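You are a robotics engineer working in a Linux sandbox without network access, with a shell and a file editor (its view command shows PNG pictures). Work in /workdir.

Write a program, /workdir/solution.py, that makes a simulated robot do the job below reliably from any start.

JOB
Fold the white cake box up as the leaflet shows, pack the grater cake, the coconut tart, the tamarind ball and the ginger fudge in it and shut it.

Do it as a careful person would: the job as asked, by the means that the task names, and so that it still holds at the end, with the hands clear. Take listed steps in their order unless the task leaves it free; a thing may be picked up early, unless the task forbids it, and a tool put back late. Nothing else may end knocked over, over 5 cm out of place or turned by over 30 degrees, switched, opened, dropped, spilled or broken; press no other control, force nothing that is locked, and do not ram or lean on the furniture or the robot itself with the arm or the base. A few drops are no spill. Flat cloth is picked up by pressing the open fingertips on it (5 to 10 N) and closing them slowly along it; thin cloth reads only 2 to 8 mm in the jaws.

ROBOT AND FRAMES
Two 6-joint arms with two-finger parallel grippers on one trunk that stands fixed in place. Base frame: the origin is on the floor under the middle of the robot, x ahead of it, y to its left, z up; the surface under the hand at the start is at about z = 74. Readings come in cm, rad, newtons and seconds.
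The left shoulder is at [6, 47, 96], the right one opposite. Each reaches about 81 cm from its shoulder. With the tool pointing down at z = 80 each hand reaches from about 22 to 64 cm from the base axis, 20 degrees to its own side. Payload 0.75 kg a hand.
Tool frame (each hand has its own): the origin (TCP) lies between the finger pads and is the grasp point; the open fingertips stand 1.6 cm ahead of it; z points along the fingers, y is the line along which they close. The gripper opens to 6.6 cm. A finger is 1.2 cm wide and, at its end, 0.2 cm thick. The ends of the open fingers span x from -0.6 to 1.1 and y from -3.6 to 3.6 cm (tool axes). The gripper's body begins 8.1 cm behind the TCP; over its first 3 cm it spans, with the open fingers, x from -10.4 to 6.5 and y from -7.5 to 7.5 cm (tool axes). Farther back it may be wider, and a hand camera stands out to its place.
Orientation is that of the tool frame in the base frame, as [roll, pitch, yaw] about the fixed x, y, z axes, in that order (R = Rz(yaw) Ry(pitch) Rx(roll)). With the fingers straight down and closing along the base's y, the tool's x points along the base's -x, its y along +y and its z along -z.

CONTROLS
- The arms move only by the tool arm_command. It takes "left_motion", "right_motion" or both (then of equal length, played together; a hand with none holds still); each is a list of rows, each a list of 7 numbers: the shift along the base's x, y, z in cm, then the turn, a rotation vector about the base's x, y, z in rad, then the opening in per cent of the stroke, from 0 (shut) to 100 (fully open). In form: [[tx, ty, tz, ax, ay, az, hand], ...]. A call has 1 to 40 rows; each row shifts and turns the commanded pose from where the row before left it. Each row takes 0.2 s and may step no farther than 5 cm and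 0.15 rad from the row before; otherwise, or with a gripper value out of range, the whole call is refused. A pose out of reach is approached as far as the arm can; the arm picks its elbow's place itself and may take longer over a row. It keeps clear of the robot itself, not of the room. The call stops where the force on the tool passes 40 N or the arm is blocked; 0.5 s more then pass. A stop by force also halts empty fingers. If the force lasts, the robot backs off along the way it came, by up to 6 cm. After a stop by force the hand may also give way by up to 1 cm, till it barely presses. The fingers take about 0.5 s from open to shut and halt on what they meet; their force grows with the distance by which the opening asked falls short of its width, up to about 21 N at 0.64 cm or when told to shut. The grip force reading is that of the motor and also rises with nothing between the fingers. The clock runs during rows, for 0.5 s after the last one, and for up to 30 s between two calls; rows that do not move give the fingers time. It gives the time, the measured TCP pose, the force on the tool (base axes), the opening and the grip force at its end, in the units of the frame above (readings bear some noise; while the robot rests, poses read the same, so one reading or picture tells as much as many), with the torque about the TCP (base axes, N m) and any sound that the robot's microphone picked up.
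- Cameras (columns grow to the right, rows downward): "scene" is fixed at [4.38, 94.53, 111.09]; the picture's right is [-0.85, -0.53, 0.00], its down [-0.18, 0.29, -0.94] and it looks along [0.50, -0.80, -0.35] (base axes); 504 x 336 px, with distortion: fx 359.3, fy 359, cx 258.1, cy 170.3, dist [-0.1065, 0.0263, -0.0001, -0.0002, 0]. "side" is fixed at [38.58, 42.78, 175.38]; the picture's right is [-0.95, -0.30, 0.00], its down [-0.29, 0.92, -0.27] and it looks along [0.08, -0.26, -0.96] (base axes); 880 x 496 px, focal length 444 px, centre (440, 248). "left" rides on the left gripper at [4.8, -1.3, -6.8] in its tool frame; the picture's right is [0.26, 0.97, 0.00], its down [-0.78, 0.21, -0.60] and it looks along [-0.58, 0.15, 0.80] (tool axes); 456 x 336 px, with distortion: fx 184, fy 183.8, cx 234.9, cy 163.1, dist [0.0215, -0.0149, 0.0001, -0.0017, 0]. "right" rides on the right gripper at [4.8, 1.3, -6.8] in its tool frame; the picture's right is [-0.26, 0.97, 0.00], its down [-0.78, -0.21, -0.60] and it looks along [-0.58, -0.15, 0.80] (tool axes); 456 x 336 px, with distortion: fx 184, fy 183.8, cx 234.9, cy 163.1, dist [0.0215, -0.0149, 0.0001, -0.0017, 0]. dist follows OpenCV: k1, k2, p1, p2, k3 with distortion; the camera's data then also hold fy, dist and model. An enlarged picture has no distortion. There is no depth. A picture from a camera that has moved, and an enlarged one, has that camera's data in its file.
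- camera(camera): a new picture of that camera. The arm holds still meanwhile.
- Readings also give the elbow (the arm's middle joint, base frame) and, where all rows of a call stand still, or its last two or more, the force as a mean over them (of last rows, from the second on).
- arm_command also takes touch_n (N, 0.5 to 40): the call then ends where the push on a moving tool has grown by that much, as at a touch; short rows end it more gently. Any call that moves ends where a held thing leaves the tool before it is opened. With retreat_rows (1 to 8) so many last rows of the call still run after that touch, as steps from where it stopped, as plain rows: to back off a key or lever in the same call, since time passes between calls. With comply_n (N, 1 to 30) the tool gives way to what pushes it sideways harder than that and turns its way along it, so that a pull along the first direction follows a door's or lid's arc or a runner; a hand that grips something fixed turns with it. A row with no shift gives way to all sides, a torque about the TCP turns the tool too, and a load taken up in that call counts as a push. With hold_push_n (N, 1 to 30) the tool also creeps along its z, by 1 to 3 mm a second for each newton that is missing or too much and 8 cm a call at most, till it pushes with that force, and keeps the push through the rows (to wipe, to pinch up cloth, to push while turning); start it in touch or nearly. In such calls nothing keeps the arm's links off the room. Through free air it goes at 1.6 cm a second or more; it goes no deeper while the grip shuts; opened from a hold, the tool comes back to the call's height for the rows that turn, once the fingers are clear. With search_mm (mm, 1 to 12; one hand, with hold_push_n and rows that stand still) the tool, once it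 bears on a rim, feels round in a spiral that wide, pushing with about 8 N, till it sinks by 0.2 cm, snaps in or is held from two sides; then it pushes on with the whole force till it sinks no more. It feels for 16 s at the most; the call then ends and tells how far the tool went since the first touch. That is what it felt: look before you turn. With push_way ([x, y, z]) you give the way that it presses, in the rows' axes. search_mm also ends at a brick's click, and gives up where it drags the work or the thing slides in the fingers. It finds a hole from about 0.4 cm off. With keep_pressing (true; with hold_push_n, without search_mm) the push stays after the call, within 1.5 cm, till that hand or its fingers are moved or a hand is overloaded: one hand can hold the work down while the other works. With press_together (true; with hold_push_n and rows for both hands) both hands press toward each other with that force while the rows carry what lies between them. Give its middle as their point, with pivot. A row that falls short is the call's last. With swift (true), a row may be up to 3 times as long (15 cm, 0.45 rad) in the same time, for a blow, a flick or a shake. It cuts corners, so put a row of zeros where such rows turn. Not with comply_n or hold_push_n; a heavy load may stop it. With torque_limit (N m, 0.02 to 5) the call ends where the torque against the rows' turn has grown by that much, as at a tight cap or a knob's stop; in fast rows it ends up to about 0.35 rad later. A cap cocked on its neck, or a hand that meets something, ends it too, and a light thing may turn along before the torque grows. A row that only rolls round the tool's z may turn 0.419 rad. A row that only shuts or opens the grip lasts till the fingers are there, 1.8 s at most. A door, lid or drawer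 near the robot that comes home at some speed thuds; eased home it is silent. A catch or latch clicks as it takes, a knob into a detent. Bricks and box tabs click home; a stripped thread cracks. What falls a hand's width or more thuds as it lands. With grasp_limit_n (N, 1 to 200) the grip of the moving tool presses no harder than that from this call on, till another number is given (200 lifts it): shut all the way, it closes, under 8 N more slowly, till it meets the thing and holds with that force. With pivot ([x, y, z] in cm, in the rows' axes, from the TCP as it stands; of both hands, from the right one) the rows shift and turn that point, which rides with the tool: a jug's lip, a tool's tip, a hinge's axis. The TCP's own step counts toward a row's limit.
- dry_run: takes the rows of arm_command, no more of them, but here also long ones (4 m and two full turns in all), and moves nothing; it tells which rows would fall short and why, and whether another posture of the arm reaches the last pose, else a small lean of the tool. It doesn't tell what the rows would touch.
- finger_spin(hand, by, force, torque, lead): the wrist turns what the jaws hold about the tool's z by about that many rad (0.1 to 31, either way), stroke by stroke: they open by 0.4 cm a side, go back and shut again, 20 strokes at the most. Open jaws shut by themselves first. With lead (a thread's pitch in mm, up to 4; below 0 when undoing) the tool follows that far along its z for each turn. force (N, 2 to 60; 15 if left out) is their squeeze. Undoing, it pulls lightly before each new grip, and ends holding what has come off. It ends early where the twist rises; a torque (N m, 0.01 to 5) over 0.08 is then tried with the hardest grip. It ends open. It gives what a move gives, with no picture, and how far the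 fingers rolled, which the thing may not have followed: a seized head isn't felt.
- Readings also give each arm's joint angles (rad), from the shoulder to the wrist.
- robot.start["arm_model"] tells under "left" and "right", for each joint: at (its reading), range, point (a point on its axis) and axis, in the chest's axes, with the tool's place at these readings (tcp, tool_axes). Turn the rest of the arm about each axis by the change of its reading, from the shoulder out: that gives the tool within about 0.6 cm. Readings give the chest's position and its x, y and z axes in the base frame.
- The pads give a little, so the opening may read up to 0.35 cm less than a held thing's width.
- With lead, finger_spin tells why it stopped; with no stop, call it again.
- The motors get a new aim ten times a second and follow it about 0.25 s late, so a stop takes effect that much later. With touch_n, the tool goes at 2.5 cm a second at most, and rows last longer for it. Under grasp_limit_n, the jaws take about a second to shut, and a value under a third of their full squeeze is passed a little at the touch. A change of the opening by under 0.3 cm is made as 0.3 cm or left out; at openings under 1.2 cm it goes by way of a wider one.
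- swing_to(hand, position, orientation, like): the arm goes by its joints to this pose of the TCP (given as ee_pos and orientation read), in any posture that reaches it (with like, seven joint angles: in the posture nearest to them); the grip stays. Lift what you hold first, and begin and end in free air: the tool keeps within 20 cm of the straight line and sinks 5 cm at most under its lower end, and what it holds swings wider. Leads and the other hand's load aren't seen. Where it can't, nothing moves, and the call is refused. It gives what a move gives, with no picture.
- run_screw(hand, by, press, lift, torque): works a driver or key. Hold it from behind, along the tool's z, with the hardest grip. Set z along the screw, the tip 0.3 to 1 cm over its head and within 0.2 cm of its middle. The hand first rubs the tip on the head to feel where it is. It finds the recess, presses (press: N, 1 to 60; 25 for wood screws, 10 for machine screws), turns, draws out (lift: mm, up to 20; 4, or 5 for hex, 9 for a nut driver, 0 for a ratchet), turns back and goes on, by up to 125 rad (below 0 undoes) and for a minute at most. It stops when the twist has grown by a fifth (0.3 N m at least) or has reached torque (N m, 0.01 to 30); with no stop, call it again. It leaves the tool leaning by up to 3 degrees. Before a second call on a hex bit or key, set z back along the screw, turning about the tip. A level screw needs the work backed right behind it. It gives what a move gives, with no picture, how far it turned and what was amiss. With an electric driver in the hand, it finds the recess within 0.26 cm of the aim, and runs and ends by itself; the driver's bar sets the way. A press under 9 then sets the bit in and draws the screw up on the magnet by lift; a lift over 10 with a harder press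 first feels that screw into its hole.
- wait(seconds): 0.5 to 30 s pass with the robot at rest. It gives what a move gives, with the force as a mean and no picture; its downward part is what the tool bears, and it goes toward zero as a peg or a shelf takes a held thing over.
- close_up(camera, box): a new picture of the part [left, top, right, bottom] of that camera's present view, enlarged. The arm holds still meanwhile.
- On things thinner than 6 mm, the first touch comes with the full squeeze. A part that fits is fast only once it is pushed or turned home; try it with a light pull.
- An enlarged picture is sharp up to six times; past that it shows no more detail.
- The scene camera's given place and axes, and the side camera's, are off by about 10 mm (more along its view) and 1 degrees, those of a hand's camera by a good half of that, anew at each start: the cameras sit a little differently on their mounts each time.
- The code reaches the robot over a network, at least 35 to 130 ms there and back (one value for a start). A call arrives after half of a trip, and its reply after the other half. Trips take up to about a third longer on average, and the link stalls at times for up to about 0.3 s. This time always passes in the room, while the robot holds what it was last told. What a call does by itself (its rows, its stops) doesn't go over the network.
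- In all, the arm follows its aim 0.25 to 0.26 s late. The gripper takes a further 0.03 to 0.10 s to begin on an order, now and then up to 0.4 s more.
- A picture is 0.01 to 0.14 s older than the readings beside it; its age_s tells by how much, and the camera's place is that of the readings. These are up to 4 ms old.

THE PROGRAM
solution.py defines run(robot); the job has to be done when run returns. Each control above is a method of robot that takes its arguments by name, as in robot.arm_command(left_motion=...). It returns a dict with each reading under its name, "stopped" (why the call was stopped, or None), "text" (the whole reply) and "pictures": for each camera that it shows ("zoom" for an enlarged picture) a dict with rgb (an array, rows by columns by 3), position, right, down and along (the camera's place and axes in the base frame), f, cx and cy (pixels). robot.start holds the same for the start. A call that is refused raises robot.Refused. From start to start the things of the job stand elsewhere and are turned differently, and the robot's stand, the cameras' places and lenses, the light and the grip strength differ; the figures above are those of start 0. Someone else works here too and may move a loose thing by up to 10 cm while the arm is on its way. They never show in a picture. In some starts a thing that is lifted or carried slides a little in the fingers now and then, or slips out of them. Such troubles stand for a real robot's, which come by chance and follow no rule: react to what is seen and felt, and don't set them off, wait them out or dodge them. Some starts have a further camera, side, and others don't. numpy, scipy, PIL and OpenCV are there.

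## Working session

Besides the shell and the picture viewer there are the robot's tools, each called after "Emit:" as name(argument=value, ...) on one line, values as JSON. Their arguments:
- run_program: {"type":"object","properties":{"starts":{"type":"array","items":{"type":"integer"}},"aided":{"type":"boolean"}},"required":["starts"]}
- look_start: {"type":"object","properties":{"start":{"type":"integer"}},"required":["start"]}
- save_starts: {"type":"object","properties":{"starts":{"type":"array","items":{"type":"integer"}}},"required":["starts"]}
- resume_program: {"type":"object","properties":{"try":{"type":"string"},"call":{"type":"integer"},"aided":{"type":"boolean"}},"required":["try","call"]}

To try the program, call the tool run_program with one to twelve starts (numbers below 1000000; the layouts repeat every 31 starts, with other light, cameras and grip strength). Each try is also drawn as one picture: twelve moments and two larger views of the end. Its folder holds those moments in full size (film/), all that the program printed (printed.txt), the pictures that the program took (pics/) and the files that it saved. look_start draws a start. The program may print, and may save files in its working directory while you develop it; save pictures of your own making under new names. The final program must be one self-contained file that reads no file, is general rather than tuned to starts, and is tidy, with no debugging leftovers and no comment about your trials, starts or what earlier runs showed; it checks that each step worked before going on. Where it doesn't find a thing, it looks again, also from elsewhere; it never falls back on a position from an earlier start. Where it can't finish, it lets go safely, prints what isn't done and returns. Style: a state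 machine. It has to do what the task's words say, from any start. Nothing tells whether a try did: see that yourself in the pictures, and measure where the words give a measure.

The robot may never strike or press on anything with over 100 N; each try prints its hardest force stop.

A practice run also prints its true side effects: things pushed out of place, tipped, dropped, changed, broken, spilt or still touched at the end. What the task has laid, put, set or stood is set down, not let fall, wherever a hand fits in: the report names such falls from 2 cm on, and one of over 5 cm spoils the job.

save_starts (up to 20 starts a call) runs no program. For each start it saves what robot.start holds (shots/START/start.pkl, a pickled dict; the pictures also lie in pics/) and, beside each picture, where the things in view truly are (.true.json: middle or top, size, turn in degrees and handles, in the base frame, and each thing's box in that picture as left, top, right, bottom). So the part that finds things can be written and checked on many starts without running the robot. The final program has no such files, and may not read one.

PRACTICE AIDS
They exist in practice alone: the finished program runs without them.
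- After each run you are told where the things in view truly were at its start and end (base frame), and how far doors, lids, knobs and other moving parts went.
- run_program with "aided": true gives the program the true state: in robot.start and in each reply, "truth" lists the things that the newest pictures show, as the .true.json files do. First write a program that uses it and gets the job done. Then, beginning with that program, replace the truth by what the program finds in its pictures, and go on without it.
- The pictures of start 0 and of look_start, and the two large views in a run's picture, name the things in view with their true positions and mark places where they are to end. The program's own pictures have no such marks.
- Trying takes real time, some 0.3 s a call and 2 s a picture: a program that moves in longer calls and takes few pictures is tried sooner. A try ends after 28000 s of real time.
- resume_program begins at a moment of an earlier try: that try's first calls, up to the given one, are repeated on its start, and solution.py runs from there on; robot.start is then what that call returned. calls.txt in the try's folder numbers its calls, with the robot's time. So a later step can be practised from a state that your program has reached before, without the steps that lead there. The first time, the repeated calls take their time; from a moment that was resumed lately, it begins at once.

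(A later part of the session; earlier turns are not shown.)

Emit:
run_program(starts=[3007,3009,3012,3016,3017,3020,3023,3027,3030,3031], aided=true)

```text
start 3007: the program ran to its end; ended at 993 s after 672 calls; force stops 1, the hardest at 40 N; side effects: none; picture: runs/227_start3007/film.png
truly, at the start (base frame, cm): white cake box middle [41.0, 19.7, 74.1], turned 17.0 degrees; grater cake middle [44.9, -8.3, 75.5], turned -69.0 degrees; white cake box inside top [41.0, 19.9, 74.3], turned 17.0 degrees; coconut tart middle [47.3, -15.9, 75.4], turned -73.0 degrees; tamarind ball middle [53.0, -5.8, 75.7], turned -73.0 degrees; ginger fudge middle [55.3, -13.4, 75.4], turned 7.0 degrees; white cake box left side middle [30.9, 16.7, 74.1], turned to 0.0 degrees (shut 90.0, open 0.0); cooling tray middle [50.1, -10.8, 74.6], turned -73.0 degrees; white cake box back wall middle [37.9, 30.4, 74.1], turned to -0.0 degrees (shut 90.0, open 0.0); white cake box left front ear middle [34.1, 5.9, 74.1], turned to -0.0 degrees (shut 90.0, open 0.0); white cake box left back ear middle [27.7, 27.3, 74.1], turned to 0.0 degrees (shut 90.0, open 0.0); white cake box inner wall middle [45.8, 3.8, 74.1], turned to 0.0 degrees (shut 90.0, open 0.0); white cake box front wall middle [44.2, 9.1, 74.1], turned to -0.0 degrees (shut 90.0, open 0.0); white cake box right side middle [51.2, 22.8, 74.1], turned to 0.0 degrees (shut 90.0, open 0.0); white cake box wall top middle [45.0, 6.4, 74.1], turned to -0.0 degrees (shut 90.0, open 0.0); white cake box right back ear middle [48.0, 33.4, 74.1], turned to 0.0 degrees (shut 90.0, open 0.0)
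truly, at the end (base frame, cm): white cake box middle [36.1, 12.3, 74.1], turned -12.0 degrees; white cake box inside top [36.1, 12.4, 74.3], turned -12.0 degrees; coconut tart middle [32.5, 9.6, 75.3], turned -45.0 degrees; ginger fudge middle [33.4, 15.7, 75.3], turned 78.0 degrees; white cake box left back ear middle [32.5, 21.6, 76.6], turned to 89.4 degrees (shut 90.0, open 0.0); cooling tray middle [50.1, -10.8, 74.6], turned -73.0 degrees; white cake box back wall middle [37.9, 20.8, 76.6], turned to 87.6 degrees (shut 90.0, open 0.0); white cake box wall top middle [34.3, 4.1, 79.1], turned to 88.5 degrees (shut 90.0, open 0.0); white cake box right front ear middle [39.5, 3.0, 76.6], turned to 89.6 degrees (shut 90.0, open 0.0); white cake box right back ear middle [43.1, 19.3, 76.6], turned to 89.5 degrees (shut 90.0, open 0.0); white cake box front wall middle [34.3, 3.8, 76.6], turned to 89.4 degrees (shut 90.0, open 0.0); white cake box inner wall middle [34.4, 4.5, 76.7], turned to 90.7 degrees (shut 90.0, open 0.0); white cake box lid flap middle [34.5, 4.9, 76.4], turned to 85.0 degrees (shut 90.0, open 0.0); white cake box lid middle [36.2, 13.0, 78.7], turned to 94.7 degrees (shut 90.0, open 0.0); white cake box left lid wing middle [29.0, 14.2, 76.8], turned to 102.2 degrees (shut 90.0, open 0.0); white cake box left front ear middle [29.2, 5.2, 76.6], turned to 89.6 degrees (shut 90.0, open 0.0)
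truly, parts that move: white cake box left side turns from 90 (shut) to 0 (open) degrees: 0 at the start, 0 to 153.2 on the way, 89.6 at the end; white cake box back wall turns from 90 (shut) to 0 (open) degrees: -0 at the start, -2.8 to 90.5 on the way, 87.6 at the end; white cake box left front ear turns from 90 (shut) to 0 (open) degrees: -0 at the start, -46.5 to 158.4 on the way, 89.6 at the end; white cake box left back ear turns from 90 (shut) to 0 (open) degrees: 0 at the start, -46.9 to 155 on the way, 89.4 at the end; white cake box inner wall turns from 90 (shut) to 0 (open) degrees: 0 at the start, -12.7 to 103.5 on the way, 90.7 at the end; white cake box front wall turns from 90 (shut) to 0 (open) degrees: -0 at the start, -7 to 90.6 on the way, 89.4 at the end; white cake box right side turns from 90 (shut) to 0 (open) degrees: 0 at the start, 0 to 146 on the way, 89.6 at the end; white cake box wall top turns from 90 (shut) to 0 (open) degrees: -0 at the start, -4.6 to 97.5 on the way, 88.5 at the end

start 3009: the program ran to its end; ended at 1098 s after 740 calls; force stops 1, the hardest at 46 N; side effects: none; picture: runs/227_start3009/film.png
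truly, at the start (base frame, cm): white cake box middle [37.5, 20.8, 74.1], turned -33.0 degrees; grater cake middle [46.3, -12.5, 75.5], turned 18.0 degrees; white cake box inside top [37.6, 21.0, 74.3], turned -33.0 degrees; coconut tart middle [54.0, -10.5, 75.4], turned 14.0 degrees; tamarind ball middle [44.2, -4.4, 75.7], turned 14.0 degrees; ginger fudge middle [51.9, -2.4, 75.4], turned 94.0 degrees; white cake box front wall middle [31.5, 11.5, 74.1], turned to -0.0 degrees (shut 90.0, open 0.0); white cake box left side middle [28.6, 26.6, 74.1], turned to 0.0 degrees (shut 90.0, open 0.0); white cake box right side middle [46.5, 15.1, 74.1], turned to 0.0 degrees (shut 90.0, open 0.0); white cake box back wall middle [43.5, 30.2, 74.1], turned to -0.0 degrees (shut 90.0, open 0.0); cooling tray middle [49.1, -7.5, 74.6], turned 14.0 degrees; white cake box wall top middle [30.0, 9.1, 74.1], turned to -0.0 degrees (shut 90.0, open 0.0); white cake box right front ear middle [40.4, 5.6, 74.1], turned to -0.0 degrees (shut 90.0, open 0.0); white cake box inner wall middle [28.5, 6.8, 74.1], turned to 0.0 degrees (shut 90.0, open 0.0); white cake box left front ear middle [22.5, 17.1, 74.1], turned to -0.0 degrees (shut 90.0, open 0.0); white cake box left back ear middle [34.6, 35.9, 74.1], turned to 0.0 degrees (shut 90.0, open 0.0)
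truly, at the end (base frame, cm): white cake box middle [36.8, 13.3, 74.1], turned -13.0 degrees; white cake box inside top [36.8, 13.5, 74.3], turned -13.0 degrees; white cake box back wall middle [38.7, 21.9, 76.6], turned to 87.6 degrees (shut 90.0, open 0.0); cooling tray middle [48.2, -7.8, 74.6], turned 15.0 degrees; white cake box wall top middle [35.0, 5.2, 79.1], turned to 87.8 degrees (shut 90.0, open 0.0); white cake box lid middle [36.9, 14.0, 78.7], turned to 94.7 degrees (shut 90.0, open 0.0); white cake box left lid wing middle [29.7, 15.4, 76.8], turned to 101.4 degrees (shut 90.0, open 0.0); white cake box front wall middle [34.9, 4.9, 76.6], turned to 89.4 degrees (shut 90.0, open 0.0); white cake box left side middle [28.8, 15.1, 76.6], turned to 89.6 degrees (shut 90.0, open 0.0); white cake box inner wall middle [35.0, 5.6, 76.7], turned to 91.4 degrees (shut 90.0, open 0.0); white cake box lid flap middle [35.1, 6.0, 76.4], turned to 85.0 degrees (shut 90.0, open 0.0); white cake box right lid wing middle [44.0, 12.2, 76.8], turned to 101.5 degrees (shut 90.0, open 0.0); white cake box right side middle [44.8, 11.6, 76.6], turned to 89.6 degrees (shut 90.0, open 0.0); leaflet middle [73.5, 33.6, 87.3], turned -101.0 degrees
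truly, parts that move: white cake box front wall turns from 90 (shut) to 0 (open) degrees: -0 at the start, -2.6 to 90.6 on the way, 89.4 at the end; white cake box left side turns from 90 (shut) to 0 (open) degrees: 0 at the start, 0 to 148.6 on the way, 89.6 at the end; white cake box right side turns from 90 (shut) to 0 (open) degrees: 0 at the start, 0 to 148.2 on the way, 89.6 at the end; white cake box back wall turns from 90 (shut) to 0 (open) degrees: -0 at the start, -2.7 to 90.5 on the way, 87.6 at the end; white cake box wall top turns from 90 (shut) to 0 (open) degrees: -0 at the start, -5.9 to 97.6 on the way, 87.8 at the end; white cake box right front ear turns from 90 (shut) to 0 (open) degrees: -0 at the start, -27.8 to 153 on the way, 89.6 at the end; white cake box inner wall turns from 90 (shut) to 0 (open) degrees: 0 at the start, -11.3 to 106.7 on the way, 91.4 at the end; white cake box left front ear turns from 90 (shut) to 0 (open) degrees: -0 at the start, -29.2 to 153.1 on the way, 89.6 at the end

start 3012: the program ran to its end; ended at 1494 s after 1041 calls; force stops 1, the hardest at 47 N; side effects: none; picture: runs/227_start3012/film.png
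truly, at the start (base frame, cm): white cake box middle [53.5, 33.5, 74.1], turned 160.0 degrees; grater cake middle [57.3, -8.4, 75.5], turned -126.0 degrees; white cake box inside top [53.5, 33.3, 74.3], turned 160.0 degrees; coconut tart middle [52.2, -14.6, 75.4], turned -130.0 degrees; tamarind ball middle [63.7, -13.8, 75.7], turned -130.0 degrees; ginger fudge middle [58.6, -20.0, 75.4], turned -50.0 degrees; white cake box right back ear middle [39.8, 26.7, 74.1], turned to 0.0 degrees (shut 90.0, open 0.0); white cake box right lid wing middle [37.0, 16.0, 74.1], turned to 0.0 degrees (shut 90.0, open 0.0); white cake box back wall middle [49.7, 23.0, 74.1], turned to -0.0 degrees (shut 90.0, open 0.0); white cake box lid middle [46.1, 13.1, 74.1], turned to 0.0 degrees (shut 90.0, open 0.0); white cake box right side middle [43.5, 37.1, 74.1], turned to 0.0 degrees (shut 90.0, open 0.0); white cake box lid flap middle [42.7, 3.5, 74.1], turned to 0.0 degrees (shut 90.0, open 0.0); cooling tray middle [57.9, -14.2, 74.6], turned -130.0 degrees; white cake box left back ear middle [59.7, 19.5, 74.1], turned to 0.0 degrees (shut 90.0, open 0.0); white cake box left lid wing middle [55.0, 9.5, 74.1], turned to 0.0 degrees (shut 90.0, open 0.0); white cake box left side middle [63.5, 29.9, 74.1], turned to 0.0 degrees (shut 90.0, open 0.0)
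truly, at the end (base frame, cm): white cake box middle [40.9, 9.5, 74.1], turned -12.0 degrees; white cake box inside top [41.0, 9.6, 74.3], turned -12.0 degrees; white cake box wall top middle [39.1, 1.3, 79.1], turned to 88.1 degrees (shut 90.0, open 0.0); white cake box front wall middle [39.1, 1.0, 76.6], turned to 89.4 degrees (shut 90.0, open 0.0); white cake box inner wall middle [39.2, 1.7, 76.7], turned to 91.2 degrees (shut 90.0, open 0.0); white cake box lid flap middle [39.3, 2.1, 76.5], turned to 85.1 degrees (shut 90.0, open 0.0); white cake box back wall middle [42.8, 18.0, 76.6], turned to 87.6 degrees (shut 90.0, open 0.0); cooling tray middle [58.5, -14.2, 74.6], turned -129.0 degrees; white cake box left lid wing middle [33.9, 11.5, 76.9], turned to 102.1 degrees (shut 90.0, open 0.0); white cake box left side middle [32.9, 11.2, 76.6], turned to 89.6 degrees (shut 90.0, open 0.0); white cake box lid middle [41.1, 10.2, 78.8], turned to 94.5 degrees (shut 90.0, open 0.0); white cake box right side middle [48.9, 7.7, 76.6], turned to 89.8 degrees (shut 90.0, open 0.0); white cake box right lid wing middle [48.2, 8.3, 76.9], turned to 102.2 degrees (shut 90.0, open 0.0)
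truly, parts that move: white cake box right back ear turns from 90 (shut) to 0 (open) degrees: 0 at the start, -26.3 to 159.2 on the way, 89.4 at the end; white cake box right lid wing turns from 90 (shut) to 0 (open) degrees: 0 at the start, 0 to 172 on the way, 102.2 at the end; white cake box back wall turns from 90 (shut) to 0 (open) degrees: -0 at the start, -2.7 to 90.6 on the way, 87.6 at the end; white cake box lid turns from 90 (shut) to 0 (open) degrees: 0 at the start, -0.2 to 94.5 on the way, 94.5 at the end; white cake box right side turns from 90 (shut) to 0 (open) degrees: 0 at the start, -0.6 to 147.3 on the way, 89.8 at the end; white cake box lid flap turns from 90 (shut) to 0 (open) degrees: 0 at the start, 0 to 109.8 on the way, 85.1 at the end; white cake box left back ear turns from 90 (shut) to 0 (open) degrees: 0 at the start, -40.6 to 157.9 on the way, 89.4 at the end; white cake box left lid wing turns from 90 (shut) to 0 (open) degrees: 0 at the start, 0 to 172 on the way, 102.1 at the end

start 3016: the program ran to its end; ended at 1040 s after 679 calls; force stops 0; side effects: none; picture: runs/227_start3016/film.png
truly, at the start (base frame, cm): white cake box middle [46.6, 28.3, 74.1], turned -4.0 degrees; grater cake middle [50.3, 0.2, 75.5], turned -173.0 degrees; white cake box inside top [46.6, 28.5, 74.3], turned -4.0 degrees; coconut tart middle [42.3, -0.2, 75.4], turned -177.0 degrees; tamarind ball middle [50.7, -8.2, 75.7], turned -177.0 degrees; ginger fudge middle [42.7, -8.6, 75.4], turned -97.0 degrees; white cake box left front ear middle [35.3, 17.7, 74.1], turned to -0.0 degrees (shut 90.0, open 0.0); white cake box left side middle [36.0, 29.0, 74.1], turned to 0.0 degrees (shut 90.0, open 0.0); white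 cake box front wall middle [45.9, 17.2, 74.1], turned to -0.0 degrees (shut 90.0, open 0.0); white cake box wall top middle [45.7, 14.4, 74.1], turned to -0.0 degrees (shut 90.0, open 0.0); white cake box inner wall middle [45.5, 11.7, 74.1], turned to 0.0 degrees (shut 90.0, open 0.0); white cake box left back ear middle [36.7, 40.0, 74.1], turned to 0.0 degrees (shut 90.0, open 0.0); cooling tray middle [46.5, -4.2, 74.6], turned -177.0 degrees; white cake box back wall middle [47.3, 39.4, 74.1], turned to -0.0 degrees (shut 90.0, open 0.0); white cake box right front ear middle [56.5, 16.4, 74.1], turned to -0.0 degrees (shut 90.0, open 0.0); white cake box right side middle [57.2, 27.6, 74.1], turned to 0.0 degrees (shut 90.0, open 0.0)
truly, at the end (base frame, cm): white cake box middle [40.4, 17.5, 74.1], turned -12.0 degrees; white cake box inside top [40.4, 17.6, 74.3], turned -12.0 degrees; white cake box left back ear middle [36.7, 26.7, 76.6], turned to 89.4 degrees (shut 90.0, open 0.0); white cake box back wall middle [42.1, 26.1, 76.6], turned to 87.6 degrees (shut 90.0, open 0.0); cooling tray middle [45.6, -5.2, 74.6], turned -174.0 degrees; white cake box left lid wing middle [33.3, 19.4, 76.8], turned to 102.2 degrees (shut 90.0, open 0.0); white cake box lid middle [40.5, 18.2, 78.7], turned to 94.7 degrees (shut 90.0, open 0.0); white cake box left side middle [32.4, 19.1, 76.6], turned to 89.6 degrees (shut 90.0, open 0.0); white cake box wall top middle [38.7, 9.3, 79.1], turned to 81.7 degrees (shut 90.0, open 0.0); white cake box right lid wing middle [47.6, 16.5, 76.8], turned to 102.1 degrees (shut 90.0, open 0.0); white cake box front wall middle [38.6, 9.0, 76.6], turned to 89.5 degrees (shut 90.0, open 0.0); white cake box right side middle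 [48.4, 15.9, 76.6], turned to 89.6 degrees (shut 90.0, open 0.0); white cake box inner wall middle [38.8, 9.7, 76.7], turned to 97.4 degrees (shut 90.0, open 0.0); white cake box lid flap middle [38.9, 10.1, 76.4], turned to 85.0 degrees (shut 90.0, open 0.0); cracked valve middle [37.0, -53.0, 75.0], turned -90.0 degrees
truly, parts that move: white cake box left front ear turns from 90 (shut) to 0 (open) degrees: -0 at the start, -27.8 to 155.8 on the way, 89.6 at the end; white cake box left side turns from 90 (shut) to 0 (open) degrees: 0 at the start, 0 to 148.1 on the way, 89.6 at the end; white cake box front wall turns from 90 (shut) to 0 (open) degrees: -0 at the start, -7 to 90.9 on the way, 89.5 at the end; white cake box wall top turns from 90 (shut) to 0 (open) degrees: -0 at the start, -6 to 97.2 on the way, 81.7 at the end; white cake box inner wall turns from 90 (shut) to 0 (open) degrees: 0 at the start, -12.6 to 109.8 on the way, 97.4 at the end; white cake box left back ear turns from 90 (shut) to 0 (open) degrees: 0 at the start, -27.8 to 159.9 on the way, 89.4 at the end; white cake box back wall turns from 90 (shut) to 0 (open) degrees: -0 at the start, -2.7 to 90.6 on the way, 87.6 at the end; white cake box right front ear turns from 90 (shut) to 0 (open) degrees: -0 at the start, -25.5 to 159 on the way, 89.6 at the end

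start 3017: the program ran to its end; ended at 1100 s after 710 calls; force stops 1, the hardest at 40 N; side effects: none; picture: runs/227_start3017/film.png
truly, at the start (base frame, cm): white cake box middle [47.7, 29.3, 74.1], turned 35.0 degrees; grater cake middle [43.5, 1.4, 75.5], turned -133.0 degrees; white cake box inside top [47.6, 29.5, 74.3], turned 35.0 degrees; coconut tart middle [37.7, -4.1, 75.4], turned -137.0 degrees; tamarind ball middle [49.3, -4.7, 75.7], turned -137.0 degrees; ginger fudge middle [43.5, -10.2, 75.4], turned -57.0 degrees; cooling tray middle [43.5, -4.4, 74.6], turned -137.0 degrees; white cake box left side middle [39.0, 23.2, 74.1], turned to 0.0 degrees (shut 90.0, open 0.0); white cake box left back ear middle [32.7, 32.3, 74.1], turned to 0.0 degrees (shut 90.0, open 0.0); white cake box left front ear middle [45.5, 14.0, 74.1], turned to -0.0 degrees (shut 90.0, open 0.0); white cake box back wall middle [41.3, 38.4, 74.1], turned to -0.0 degrees (shut 90.0, open 0.0); white cake box left lid wing middle [27.1, 41.8, 74.1], turned to 0.0 degrees (shut 90.0, open 0.0); white cake box front wall middle [54.1, 20.3, 74.1], turned to -0.0 degrees (shut 90.0, open 0.0); white cake box lid middle [35.2, 47.1, 74.1], turned to 0.0 degrees (shut 90.0, open 0.0); white cake box wall top middle [55.7, 18.0, 74.1], turned to -0.0 degrees (shut 90.0, open 0.0); white cake box inner wall middle [57.3, 15.7, 74.1], turned to 0.0 degrees (shut 90.0, open 0.0)
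truly, at the end (base frame, cm): white cake box middle [36.2, 21.4, 74.1], turned -13.0 degrees; white cake box inside top [36.3, 21.6, 74.3], turned -13.0 degrees; white cake box back wall middle [38.2, 30.0, 76.6], turned to 87.6 degrees (shut 90.0, open 0.0); white cake box lid middle [36.4, 22.1, 78.7], turned to 94.7 degrees (shut 90.0, open 0.0); white cake box left lid wing middle [29.2, 23.5, 76.8], turned to 101.6 degrees (shut 90.0, open 0.0); white cake box left side middle [28.3, 23.2, 76.6], turned to 89.6 degrees (shut 90.0, open 0.0); cooling tray middle [43.2, -4.0, 74.6], turned -137.0 degrees; white cake box right lid wing middle [43.5, 20.3, 76.8], turned to 101.6 degrees (shut 90.0, open 0.0); white cake box right side middle [44.2, 19.7, 76.6], turned to 89.6 degrees (shut 90.0, open 0.0); white cake box wall top middle [34.4, 13.3, 79.1], turned to 88.7 degrees (shut 90.0, open 0.0); white cake box lid flap middle [34.6, 14.1, 76.4], turned to 85.0 degrees (shut 90.0, open 0.0); white cake box inner wall middle [34.5, 13.7, 76.6], turned to 90.5 degrees (shut 90.0, open 0.0); white cake box front wall middle [34.4, 13.0, 76.6], turned to 89.4 degrees (shut 90.0, open 0.0)
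truly, parts that move: white cake box left side turns from 90 (shut) to 0 (open) degrees: 0 at the start, 0 to 153.2 on the way, 89.6 at the end; white cake box left back ear turns from 90 (shut) to 0 (open) degrees: 0 at the start, -47 to 159.4 on the way, 89.5 at the end; white cake box left front ear turns from 90 (shut) to 0 (open) degrees: -0 at the start, -46.6 to 156 on the way, 89.6 at the end; white cake box back wall turns from 90 (shut) to 0 (open) degrees: -0 at the start, -2.7 to 90.5 on the way, 87.6 at the end; white cake box left lid wing turns from 90 (shut) to 0 (open) degrees: 0 at the start, 0 to 171.2 on the way, 101.6 at the end; white cake box front wall turns from 90 (shut) to 0 (open) degrees: -0 at the start, -4.5 to 90.6 on the way, 89.4 at the end; white cake box lid turns from 90 (shut) to 0 (open) degrees: 0 at the start, -3.1 to 94.7 on the way, 94.7 at the end; white cake box wall top turns from 90 (shut) to 0 (open) degrees: -0 at the start, -5 to 97.3 on the way, 88.7 at the end

start 3020: the program ran to its end; ended at 988 s after 673 calls; force stops 0; side effects: none; picture: runs/227_start3020/film.png
truly, at the start (base frame, cm): white cake box middle [54.1, 34.4, 74.1], turned 2.0 degrees; grater cake middle [39.7, -0.9, 75.5], turned -48.0 degrees; white cake box inside top [54.1, 34.5, 74.3], turned 2.0 degrees; coconut tart middle [44.6, -7.2, 75.4], turned -52.0 degrees; tamarind ball middle [46.3, 4.3, 75.7], turned -52.0 degrees; ginger fudge middle [51.2, -2.0, 75.4], turned 28.0 degrees; white cake box left side middle [43.5, 34.0, 74.1], turned to 0.0 degrees (shut 90.0, open 0.0); white cake box left back ear middle [43.2, 45.1, 74.1], turned to 0.0 degrees (shut 90.0, open 0.0); white cake box left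 front ear middle [43.9, 22.8, 74.1], turned to -0.0 degrees (shut 90.0, open 0.0); white cake box back wall middle [53.8, 45.5, 74.1], turned to -0.0 degrees (shut 90.0, open 0.0); white cake box front wall middle [54.5, 23.2, 74.1], turned to -0.0 degrees (shut 90.0, open 0.0); white cake box wall top middle [54.6, 20.5, 74.1], turned to -0.0 degrees (shut 90.0, open 0.0); white cake box inner wall middle [54.6, 17.7, 74.1], turned to 0.0 degrees (shut 90.0, open 0.0); white cake box right side middle [64.7, 34.7, 74.1], turned to 0.0 degrees (shut 90.0, open 0.0); white cake box left lid wing middle [43.8, 56.1, 74.1], turned to 0.0 degrees (shut 90.0, open 0.0); white cake box lid middle [53.4, 56.1, 74.1], turned to 0.0 degrees (shut 90.0, open 0.0)
truly, at the end (base frame, cm): white cake box middle [37.6, 23.2, 74.1], turned -11.0 degrees; white cake box inside top [37.7, 23.4, 74.3], turned -11.0 degrees; white cake box left back ear middle [33.8, 32.4, 76.6], turned to 89.4 degrees (shut 90.0, open 0.0); white cake box back wall middle [39.2, 31.9, 76.6], turned to 87.6 degrees (shut 90.0, open 0.0); white cake box lid middle [37.7, 23.9, 78.7], turned to 94.7 degrees (shut 90.0, open 0.0); white cake box left lid wing middle [30.5, 25.0, 76.8], turned to 102.1 degrees (shut 90.0, open 0.0); white cake box left side middle [29.6, 24.7, 76.6], turned to 89.6 degrees (shut 90.0, open 0.0); white cake box right lid wing middle [44.9, 22.4, 76.8], turned to 102.1 degrees (shut 90.0, open 0.0); white cake box wall top middle [36.1, 15.0, 79.1], turned to 88.9 degrees (shut 90.0, open 0.0); white cake box right side middle [45.6, 21.7, 76.6], turned to 89.6 degrees (shut 90.0, open 0.0); cooling tray middle [45.3, -1.3, 74.6], turned -51.0 degrees; white cake box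 lid flap middle [36.2, 15.9, 76.4], turned to 85.0 degrees (shut 90.0, open 0.0); white cake box inner wall middle [36.2, 15.4, 76.6], turned to 90.2 degrees (shut 90.0, open 0.0); white cake box front wall middle [36.0, 14.7, 76.6], turned to 89.4 degrees (shut 90.0, open 0.0); cracked valve middle [37.0, -58.0, 75.0], turned -90.0 degrees
truly, parts that move: white cake box left side turns from 90 (shut) to 0 (open) degrees: 0 at the start, 0 to 148.2 on the way, 89.6 at the end; white cake box left back ear turns from 90 (shut) to 0 (open) degrees: 0 at the start, -27.9 to 153.2 on the way, 89.4 at the end; white cake box left front ear turns from 90 (shut) to 0 (open) degrees: -0 at the start, -27.8 to 158.2 on the way, 89.6 at the end; white cake box back wall turns from 90 (shut) to 0 (open) degrees: -0 at the start, -2.7 to 90.5 on the way, 87.6 at the end; white cake box front wall turns from 90 (shut) to 0 (open) degrees: -0 at the start, -3.2 to 90.6 on the way, 89.4 at the end; white cake box wall top turns from 90 (shut) to 0 (open) degrees: -0 at the start, -6.4 to 97.3 on the way, 88.9 at the end; white cake box inner wall turns from 90 (shut) to 0 (open) degrees: 0 at the start, -11.2 to 107.6 on the way, 90.2 at the end; white cake box right side turns from 90 (shut) to 0 (open) degrees: 0 at the start, 0 to 146.9 on the way, 89.6 at the end

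start 3023: the program ran to its end; ended at 1043 s after 704 calls; force stops 0; side effects: none; picture: runs/227_start3023/film.png
truly, at the start (base frame, cm): white cake box middle [51.6, 31.9, 74.1], turned -10.0 degrees; grater cake middle [50.5, -1.9, 75.5], turned 152.0 degrees; white cake box inside top [51.7, 32.0, 74.3], turned -10.0 degrees; coconut tart middle [43.7, 2.4, 75.4], turned 148.0 degrees; tamarind ball middle [46.0, -9.0, 75.7], turned 148.0 degrees; ginger fudge middle [39.2, -4.7, 75.4], turned -132.0 degrees; white cake box left front ear middle [39.2, 22.7, 74.1], turned to -0.0 degrees (shut 90.0, open 0.0); white cake box left side middle [41.2, 33.8, 74.1], turned to 0.0 degrees (shut 90.0, open 0.0); white cake box front wall middle [49.7, 20.9, 74.1], turned to -0.0 degrees (shut 90.0, open 0.0); white cake box wall top middle [49.2, 18.2, 74.1], turned to -0.0 degrees (shut 90.0, open 0.0); white cake box inner wall middle [48.7, 15.5, 74.1], turned to 0.0 degrees (shut 90.0, open 0.0); white cake box left back ear middle [43.2, 44.7, 74.1], turned to 0.0 degrees (shut 90.0, open 0.0); cooling tray middle [44.9, -3.3, 74.6], turned 148.0 degrees; white cake box right front ear middle [60.1, 18.9, 74.1], turned to -0.0 degrees (shut 90.0, open 0.0); white cake box back wall middle [53.6, 42.8, 74.1], turned to -0.0 degrees (shut 90.0, open 0.0); white cake box right side middle [62.1, 30.0, 74.1], turned to 0.0 degrees (shut 90.0, open 0.0)
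truly, at the end (base frame, cm): white cake box middle [40.9, 23.3, 74.1], turned -12.0 degrees; white cake box inside top [40.9, 23.5, 74.3], turned -12.0 degrees; white cake box left back ear middle [37.3, 32.6, 76.6], turned to 89.4 degrees (shut 90.0, open 0.0); white cake box back wall middle [42.6, 31.9, 76.6], turned to 87.6 degrees (shut 90.0, open 0.0); white cake box left lid wing middle [33.8, 25.2, 76.8], turned to 102.0 degrees (shut 90.0, open 0.0); white cake box lid middle [41.0, 24.0, 78.7], turned to 94.7 degrees (shut 90.0, open 0.0); white cake box left side middle [32.9, 25.0, 76.6], turned to 89.9 degrees (shut 90.0, open 0.0); cooling tray middle [44.8, -2.7, 74.6], turned 147.0 degrees; white cake box wall top middle [39.2, 15.1, 79.1], turned to 81.3 degrees (shut 90.0, open 0.0); white cake box right lid wing middle [48.1, 22.3, 76.8], turned to 101.9 degrees (shut 90.0, open 0.0); white cake box right side middle [48.9, 21.7, 76.6], turned to 89.6 degrees (shut 90.0, open 0.0); white cake box lid flap middle [39.4, 16.0, 76.4], turned to 85.1 degrees (shut 90.0, open 0.0); white cake box inner wall middle [39.3, 15.5, 76.7], turned to 97.7 degrees (shut 90.0, open 0.0); white cake box front wall middle [39.1, 14.8, 76.6], turned to 89.5 degrees (shut 90.0, open 0.0)
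truly, parts that move: white cake box left front ear turns from 90 (shut) to 0 (open) degrees: -0 at the start, -41.6 to 158.1 on the way, 89.6 at the end; white cake box left side turns from 90 (shut) to 0 (open) degrees: 0 at the start, 0 to 151.7 on the way, 89.9 at the end; white cake box front wall turns from 90 (shut) to 0 (open) degrees: -0 at the start, -6.6 to 91 on the way, 89.5 at the end; white cake box wall top turns from 90 (shut) to 0 (open) degrees: -0 at the start, -4.5 to 97.4 on the way, 81.3 at the end; white cake box inner wall turns from 90 (shut) to 0 (open) degrees: 0 at the start, -12.6 to 109.3 on the way, 97.7 at the end; white cake box left back ear turns from 90 (shut) to 0 (open) degrees: 0 at the start, -42.1 to 158.9 on the way, 89.4 at the end; white cake box right front ear turns from 90 (shut) to 0 (open) degrees: -0 at the start, -30.2 to 161.1 on the way, 89.6 at the end; white cake box back wall turns from 90 (shut) to 0 (open) degrees: -0 at the start, -2.7 to 90.5 on the way, 87.6 at the end

start 3027: the program ran to its end; ended at 1084 s after 700 calls; force stops 0; side effects: none; picture: runs/227_start3027/film.png
truly, at the start (base frame, cm): white cake box middle [46.2, 29.8, 74.1], turned -17.0 degrees; grater cake middle [48.1, -5.2, 75.5], turned -138.0 degrees; white cake box inside top [46.3, 29.9, 74.3], turned -17.0 degrees; coconut tart middle [41.9, -10.1, 75.4], turned -142.0 degrees; tamarind ball middle [53.4, -11.7, 75.7], turned -142.0 degrees; ginger fudge middle [47.1, -16.7, 75.4], turned -62.0 degrees; white cake box left front ear middle [32.8, 22.2, 74.1], turned to -0.0 degrees (shut 90.0, open 0.0); white cake box inner wall middle [41.3, 13.9, 74.1], turned to 0.0 degrees (shut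 90.0, open 0.0); white cake box wall top middle [42.1, 16.5, 74.1], turned to -0.0 degrees (shut 90.0, open 0.0); white cake box front wall middle [42.9, 19.2, 74.1], turned to -0.0 degrees (shut 90.0, open 0.0); white cake box left side middle [36.1, 32.9, 74.1], turned to 0.0 degrees (shut 90.0, open 0.0); cooling tray middle [47.6, -10.9, 74.6], turned -142.0 degrees; white cake box right front ear middle [53.0, 15.9, 74.1], turned to -0.0 degrees (shut 90.0, open 0.0); white cake box left back ear middle [39.4, 43.5, 74.1], turned to 0.0 degrees (shut 90.0, open 0.0); white cake box right side middle [56.4, 26.6, 74.1], turned to 0.0 degrees (shut 90.0, open 0.0); white cake box back wall middle [49.5, 40.4, 74.1], turned to -0.0 degrees (shut 90.0, open 0.0)
truly, at the end (base frame, cm): white cake box middle [36.2, 12.1, 74.1], turned -13.0 degrees; grater cake middle [39.8, 12.9, 75.4], turned -103.0 degrees; white cake box inside top [36.2, 12.2, 74.3], turned -13.0 degrees; coconut tart middle [32.5, 9.4, 75.3], turned -114.0 degrees; tamarind ball middle [38.7, 8.3, 75.6], turned -115.0 degrees; ginger fudge middle [33.9, 15.7, 75.3], turned -103.0 degrees; cooling tray middle [47.5, -11.5, 74.6], turned -140.0 degrees; white cake box left back ear middle [32.7, 21.4, 76.6], turned to 89.4 degrees (shut 90.0, open 0.0); white cake box back wall middle [38.1, 20.6, 76.6], turned to 87.6 degrees (shut 90.0, open 0.0); white cake box wall top middle [34.4, 3.9, 79.1], turned to 88.4 degrees (shut 90.0, open 0.0); white cake box right front ear middle [39.5, 2.8, 76.6], turned to 89.6 degrees (shut 90.0, open 0.0); white cake box front wall middle [34.3, 3.6, 76.6], turned to 89.4 degrees (shut 90.0, open 0.0); white cake box right back ear middle [43.3, 19.0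, 76.6], turned to 89.4 degrees (shut 90.0, open 0.0); white cake box inner wall middle [34.5, 4.3, 76.7], turned to 90.8 degrees (shut 90.0, open 0.0); white cake box lid flap middle [34.6, 4.7, 76.4], turned to 85.0 degrees (shut 90.0, open 0.0); white cake box lid middle [36.4, 12.8, 78.7], turned to 94.7 degrees (shut 90.0, open 0.0)
truly, parts that move: white cake box left front ear turns from 90 (shut) to 0 (open) degrees: -0 at the start, -26.1 to 159.8 on the way, 89.6 at the end; white cake box inner wall turns from 90 (shut) to 0 (open) degrees: 0 at the start, -13.3 to 108.9 on the way, 90.8 at the end; white cake box wall top turns from 90 (shut) to 0 (open) degrees: -0 at the start, -6.3 to 97.7 on the way, 88.4 at the end; white cake box front wall turns from 90 (shut) to 0 (open) degrees: -0 at the start, -3.4 to 90.7 on the way, 89.4 at the end; white cake box left side turns from 90 (shut) to 0 (open) degrees: 0 at the start, 0 to 147.2 on the way, 89.6 at the end; white cake box right front ear turns from 90 (shut) to 0 (open) degrees: -0 at the start, -27.8 to 158.6 on the way, 89.6 at the end; white cake box left back ear turns from 90 (shut) to 0 (open) degrees: 0 at the start, -26.5 to 154.7 on the way, 89.4 at the end; white cake box right side turns from 90 (shut) to 0 (open) degrees: 0 at the start, 0 to 148.2 on the way, 89.6 at the end

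start 3030: the program ran to its end; ended at 899 s after 619 calls; force stops 0; side effects: sweet tray was pushed out of place; picture: runs/227_start3030/film.png
truly, at the start (base frame, cm): white cake box middle [39.2, 32.2, 74.1], turned -6.0 degrees; grater cake middle [45.0, 2.1, 75.5], turned -174.0 degrees; white cake box inside top [39.2, 32.3, 74.3], turned -6.0 degrees; coconut tart middle [37.0, 1.8, 75.4], turned -178.0 degrees; tamarind ball middle [45.3, -6.3, 75.7], turned -178.0 degrees; ginger fudge middle [37.3, -6.6, 75.4], turned -98.0 degrees; cooling tray middle [41.2, -2.3, 74.6], turned -178.0 degrees; white cake box front wall middle [38.0, 21.1, 74.1], turned to -0.0 degrees (shut 90.0, open 0.0); white cake box wall top middle [37.7, 18.3, 74.1], turned to -0.0 degrees (shut 90.0, open 0.0); white cake box inner wall middle [37.4, 15.6, 74.1], turned to 0.0 degrees (shut 90.0, open 0.0); white cake box left front ear middle [27.4, 22.1, 74.1], turned to -0.0 degrees (shut 90.0, open 0.0); white cake box left side middle [28.7, 33.3, 74.1], turned to 0.0 degrees (shut 90.0, open 0.0); white cake box right front ear middle [48.5, 19.8, 74.1], turned to -0.0 degrees (shut 90.0, open 0.0); white cake box right side middle [49.8, 31.0, 74.1], turned to 0.0 degrees (shut 90.0, open 0.0); white cake box back wall middle [40.4, 43.2, 74.1], turned to -0.0 degrees (shut 90.0, open 0.0); white cake box left back ear middle [29.9, 44.3, 74.1], turned to 0.0 degrees (shut 90.0, open 0.0)
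truly, at the end (base frame, cm): white cake box middle [34.9, 8.3, 74.1], turned -14.0 degrees; grater cake middle [45.9, -9.6, 75.5], turned -174.0 degrees; white cake box inside top [34.9, 8.5, 74.3], turned -14.0 degrees; coconut tart middle [37.9, -9.8, 75.4], turned -178.0 degrees; tamarind ball middle [46.2, -18.0, 75.7], turned -178.0 degrees; ginger fudge middle [38.2, -18.2, 75.4], turned -98.0 degrees; white cake box lid flap middle [40.7, 31.6, 90.2], turned to 57.8 degrees (shut 90.0, open 0.0); white cake box left lid wing middle [32.1, 27.1, 84.2], turned to 102.7 degrees (shut 90.0, open 0.0); white cake box lid middle [39.4, 26.3, 82.6], turned to 9.1 degrees (shut 90.0, open 0.0); white cake box right lid wing middle [46.2, 23.5, 84.2], turned to 102.6 degrees (shut 90.0, open 0.0); cooling tray middle [42.0, -13.9, 74.6], turned -178.0 degrees; white cake box wall top middle [32.8, 0.2, 79.0], turned to 91.1 degrees (shut 90.0, open 0.0); white cake box right front ear middle [37.9, -1.0, 76.6], turned to 89.6 degrees (shut 90.0, open 0.0); white cake box front wall middle [32.7, -0.1, 76.6], turned to 89.4 degrees (shut 90.0, open 0.0); white cake box inner wall middle [32.9, 0.6, 76.6], turned to 88.1 degrees (shut 90.0, open 0.0); white cake box left back ear middle [31.7, 17.9, 76.6], turned to 85.9 degrees (shut 90.0, open 0.0)
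truly, parts that move: white cake box front wall turns from 90 (shut) to 0 (open) degrees: -0 at the start, -4.8 to 90.7 on the way, 89.4 at the end; white cake box wall top turns from 90 (shut) to 0 (open) degrees: -0 at the start, -5.4 to 97.3 on the way, 91.1 at the end; white cake box inner wall turns from 90 (shut) to 0 (open) degrees: 0 at the start, -12.8 to 102.9 on the way, 88.1 at the end; white cake box left front ear turns from 90 (shut) to 0 (open) degrees: -0 at the start, -27.8 to 157.6 on the way, 89.6 at the end; white cake box left side turns from 90 (shut) to 0 (open) degrees: 0 at the start, 0 to 148.1 on the way, 89.5 at the end; white cake box right front ear turns from 90 (shut) to 0 (open) degrees: -0 at the start, -25.7 to 157.7 on the way, 89.6 at the end; white cake box right side turns from 90 (shut) to 0 (open) degrees: 0 at the start, 0 to 147.1 on the way, 89.3 at the end; white cake box back wall turns from 90 (shut) to 0 (open) degrees: -0 at the start, -2.8 to 90.5 on the way, 34.8 at the end

start 3031: the program ran to its end; ended at 1115 s after 748 calls; force stops 1, the hardest at 40 N; side effects: none; picture: runs/227_start3031/film.png
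truly, at the start (base frame, cm): white cake box middle [40.3, 26.7, 74.1], turned -22.0 degrees; grater cake middle [46.6, -5.3, 75.5], turned -45.0 degrees; white cake box inside top [40.4, 26.9, 74.3], turned -22.0 degrees; coconut tart middle [51.8, -11.3, 75.4], turned -49.0 degrees; tamarind ball middle [52.9, 0.2, 75.7], turned -49.0 degrees; ginger fudge middle [58.2, -5.8, 75.4], turned 31.0 degrees; white cake box left side middle [30.5, 30.7, 74.1], turned to 0.0 degrees (shut 90.0, open 0.0); white cake box front wall middle [36.1, 16.4, 74.1], turned to -0.0 degrees (shut 90.0, open 0.0); white cake box wall top middle [35.1, 13.8, 74.1], turned to -0.0 degrees (shut 90.0, open 0.0); white cake box right side middle [50.2, 22.7, 74.1], turned to 0.0 degrees (shut 90.0, open 0.0); white cake box left front ear middle [26.3, 20.3, 74.1], turned to -0.0 degrees (shut 90.0, open 0.0); white cake box back wall middle [44.5, 37.0, 74.1], turned to -0.0 degrees (shut 90.0, open 0.0); white cake box inner wall middle [34.0, 11.3, 74.1], turned to 0.0 degrees (shut 90.0, open 0.0); white cake box left back ear middle [34.7, 41.0, 74.1], turned to 0.0 degrees (shut 90.0, open 0.0); white cake box right front ear middle [45.9, 12.3, 74.1], turned to -0.0 degrees (shut 90.0, open 0.0); white cake box right back ear middle [54.3, 33.0, 74.1], turned to 0.0 degrees (shut 90.0, open 0.0)
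truly, at the end (base frame, cm): white cake box middle [36.0, 13.3, 74.1], turned -11.0 degrees; white cake box inside top [36.0, 13.4, 74.3], turned -11.0 degrees; white cake box left back ear middle [32.2, 22.5, 76.6], turned to 89.4 degrees (shut 90.0, open 0.0); white cake box back wall middle [37.6, 21.9, 76.6], turned to 87.6 degrees (shut 90.0, open 0.0); white cake box wall top middle [34.4, 5.1, 79.1], turned to 87.0 degrees (shut 90.0, open 0.0); white cake box lid middle [36.1, 14.0, 78.7], turned to 94.7 degrees (shut 90.0, open 0.0); white cake box left lid wing middle [28.9, 15.1, 76.8], turned to 101.7 degrees (shut 90.0, open 0.0); white cake box front wall middle [34.3, 4.7, 76.6], turned to 89.4 degrees (shut 90.0, open 0.0); cooling tray middle [52.3, -5.3, 74.6], turned -48.0 degrees; white cake box left side middle [27.9, 14.8, 76.6], turned to 89.7 degrees (shut 90.0, open 0.0); white cake box inner wall middle [34.4, 5.4, 76.7], turned to 92.1 degrees (shut 90.0, open 0.0); white cake box lid flap middle [34.5, 5.9, 76.4], turned to 85.0 degrees (shut 90.0, open 0.0); white cake box right lid wing middle [43.2, 12.3, 76.8], turned to 101.7 degrees (shut 90.0, open 0.0); white cake box right side middle [44.0, 11.7, 76.6], turned to 89.6 degrees (shut 90.0, open 0.0); leaflet middle [71.6, 38.7, 87.3], turned -104.0 degrees
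truly, parts that move: white cake box left side turns from 90 (shut) to 0 (open) degrees: 0 at the start, 0 to 154.3 on the way, 89.7 at the end; white cake box front wall turns from 90 (shut) to 0 (open) degrees: -0 at the start, -2.4 to 91.2 on the way, 89.4 at the end; white cake box wall top turns from 90 (shut) to 0 (open) degrees: -0 at the start, -7 to 97.5 on the way, 87 at the end; white cake box right side turns from 90 (shut) to 0 (open) degrees: 0 at the start, 0 to 148.1 on the way, 89.6 at the end; white cake box left front ear turns from 90 (shut) to 0 (open) degrees: -0 at the start, -50.6 to 153.1 on the way, 89.6 at the end; white cake box back wall turns from 90 (shut) to 0 (open) degrees: -0 at the start, -2.7 to 90.5 on the way, 87.6 at the end; white cake box inner wall turns from 90 (shut) to 0 (open) degrees: 0 at the start, -12.9 to 107.8 on the way, 92.1 at the end; white cake box left back ear turns from 90 (shut) to 0 (open) degrees: 0 at the start, -51.1 to 155.2 on the way, 89.4 at the end
```

```bash
cd /workdir && for d in runs/227_*; do echo "== ${d#runs/227_start}"; awk '/^   bias/{b=$0} /^[a-zG][a-z_ ]*: |^EXC|^Gave/{print substr($0,1,110), "|", b}' $d/out.txt; done; tail -22 runs/227_start3030/out.txt | cut -c1-170
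```

```text
== 3007
raise_flap lid flap: stopped in row 4 (right hand): the force on the tool passed its limit at 40 N (the readin |    bias [0.4 0.3 0.2] [-0.3  0.5 -0.1]
pack ginger fudge: the ginger fudge has been moved |    bias [ 0.4  0.1 -0.3] [-0.5 -0.3 -0.1]
== 3009
raise_wing left lid wing: stopped in row 2 (left hand): the force on the tool passed its limit at 46 N (the re |    bias [-0.1 -0.3  0.5] [ 0.5  0.1 -0.3]
raise_flap lid flap: the lid flap was missed |    bias [ 0.1  0.1 -0.4] [-0.2 -0.2  0.1]
== 3012
raise_wing left lid wing: stopped in row 2 (left hand): the force on the tool passed its limit at 47 N (the re |    bias [ 0.  -0.2  0.5] [ 0.  -0.2 -0.5]
pack ginger fudge: stopped in row 7 (right hand): the held thing left the tool; the commanded pose is now the  |    bias [-0.5  0.4  0.3] [0.3 0.3 0.2]
== 3016
== 3017
lift_lid: stopped in row 2 (left hand): the force on the tool passed its limit at 40 N (the readings are from  |    bias [0.  0.1 0.3] [0.2 0.  0.3]
== 3020
== 3023
== 3027
== 3030
pack grater cake: the right hand did not get to its pose |    bias [-0.4  0.2  0.1] [-0.1 -0.1  0.3]
pack grater cake: the right hand did not get to its pose |    bias [-0.5 -0.3  0.2] [ 0.   0.3 -0.4]
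pack grater cake: the right hand did not get to its pose |    bias [-0.3  0.   0.2] [0.2 0.5 0.1]
pack grater cake: the right hand did not get to its pose |    bias [-0.4  0.1  0.2] [ 0.3  0.5 -0.1]
pack grater cake: the right hand did not get to its pose |    bias [-0.1  0.2 -0.1] [ 0.   0.5 -0.2]
pack grater cake: the right hand did not get to its pose |    bias [ 0.1  0.3 -0. ] [ 0.3 -0.1  0.2]
Gave up: the sweets are not all packed, the lid is not shut, the tray is not back in its place. |    bias [ 0.1 -0.1  0.1] [ 0.2 -0.   0.3]
== 3031
raise_flap lid flap: stopped in row 12 (right hand): the force on the tool passed its limit at 40 N (the readi |    bias [-0.1 -0.1  0. ] [-0.1 -0.2  0.5]
   bias [-0.   0.3 -0.2] [-0.1 -0.1 -0.5]
596 seek grater cake t869
      see 599 ball [0.3 0.1] 0 cake [0.6 0.3] -2 tart [0.2 0.1] 0 fudge [0.2 0.1] -2
   bias [ 0.1  0.3 -0. ] [ 0.3 -0.1  0.2]
599 pack grater cake t872
      see 602 tart [0.4 0.2] 0 fudge [ 0.1 -0.3] -2 ball [-0.  -0.3] 0 cake [ 0.1 -0.3] 0
  ! 603 right an: row 7 (row 7: joint 6 at its end (1 is at the shoulder); short by 0.2 cm and 0.07 rad)
  ! 604 right an: row 1 (row 1: joint 6 at its end (1 is at the shoulder); short by 1.3 cm and 0.122 rad)
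  ! 605 right an: row 1 (row 1: joint 6 at its end (1 is at the shoulder); short by 0.8 cm and 0.105 rad)
      r [50, 0, 26, 0] m-1.27
  ! 606 right an: row 1 (row 1: joint 6 at its end (1 is at the shoulder); short by 1.3 cm and 0.105 rad)
  ! 607 right an: row 1 (row 1: joint 6 at its end (1 is at the shoulder); short by 1.3 cm and 0.105 rad)
  ! 608 right an: row 1 (row 1: joint 6 at its end (1 is at the shoulder); short by 1.3 cm and 0.105 rad)
pack grater cake: the right hand did not get to its pose
   614 0.93 0.2s (34.9 8.2 -14) d[-0.  -0.1  0.1] -0
   bias [-0.3 -0.2 -0.1] [-0.1  0.3 -0.5]
614 seek grater cake t893
      see 617 ball [0.4 0.1] 0 cake [0.7 0.3] -2 tart [0.3 0.1] 0 fudge [0.2 0.1] -2
   bias [ 0.1 -0.1  0.1] [ 0.2 -0.   0.3]
617 pack grater cake t896
Gave up: the sweets are not all packed, the lid is not shut, the tray is not back in its place.
END 619
```

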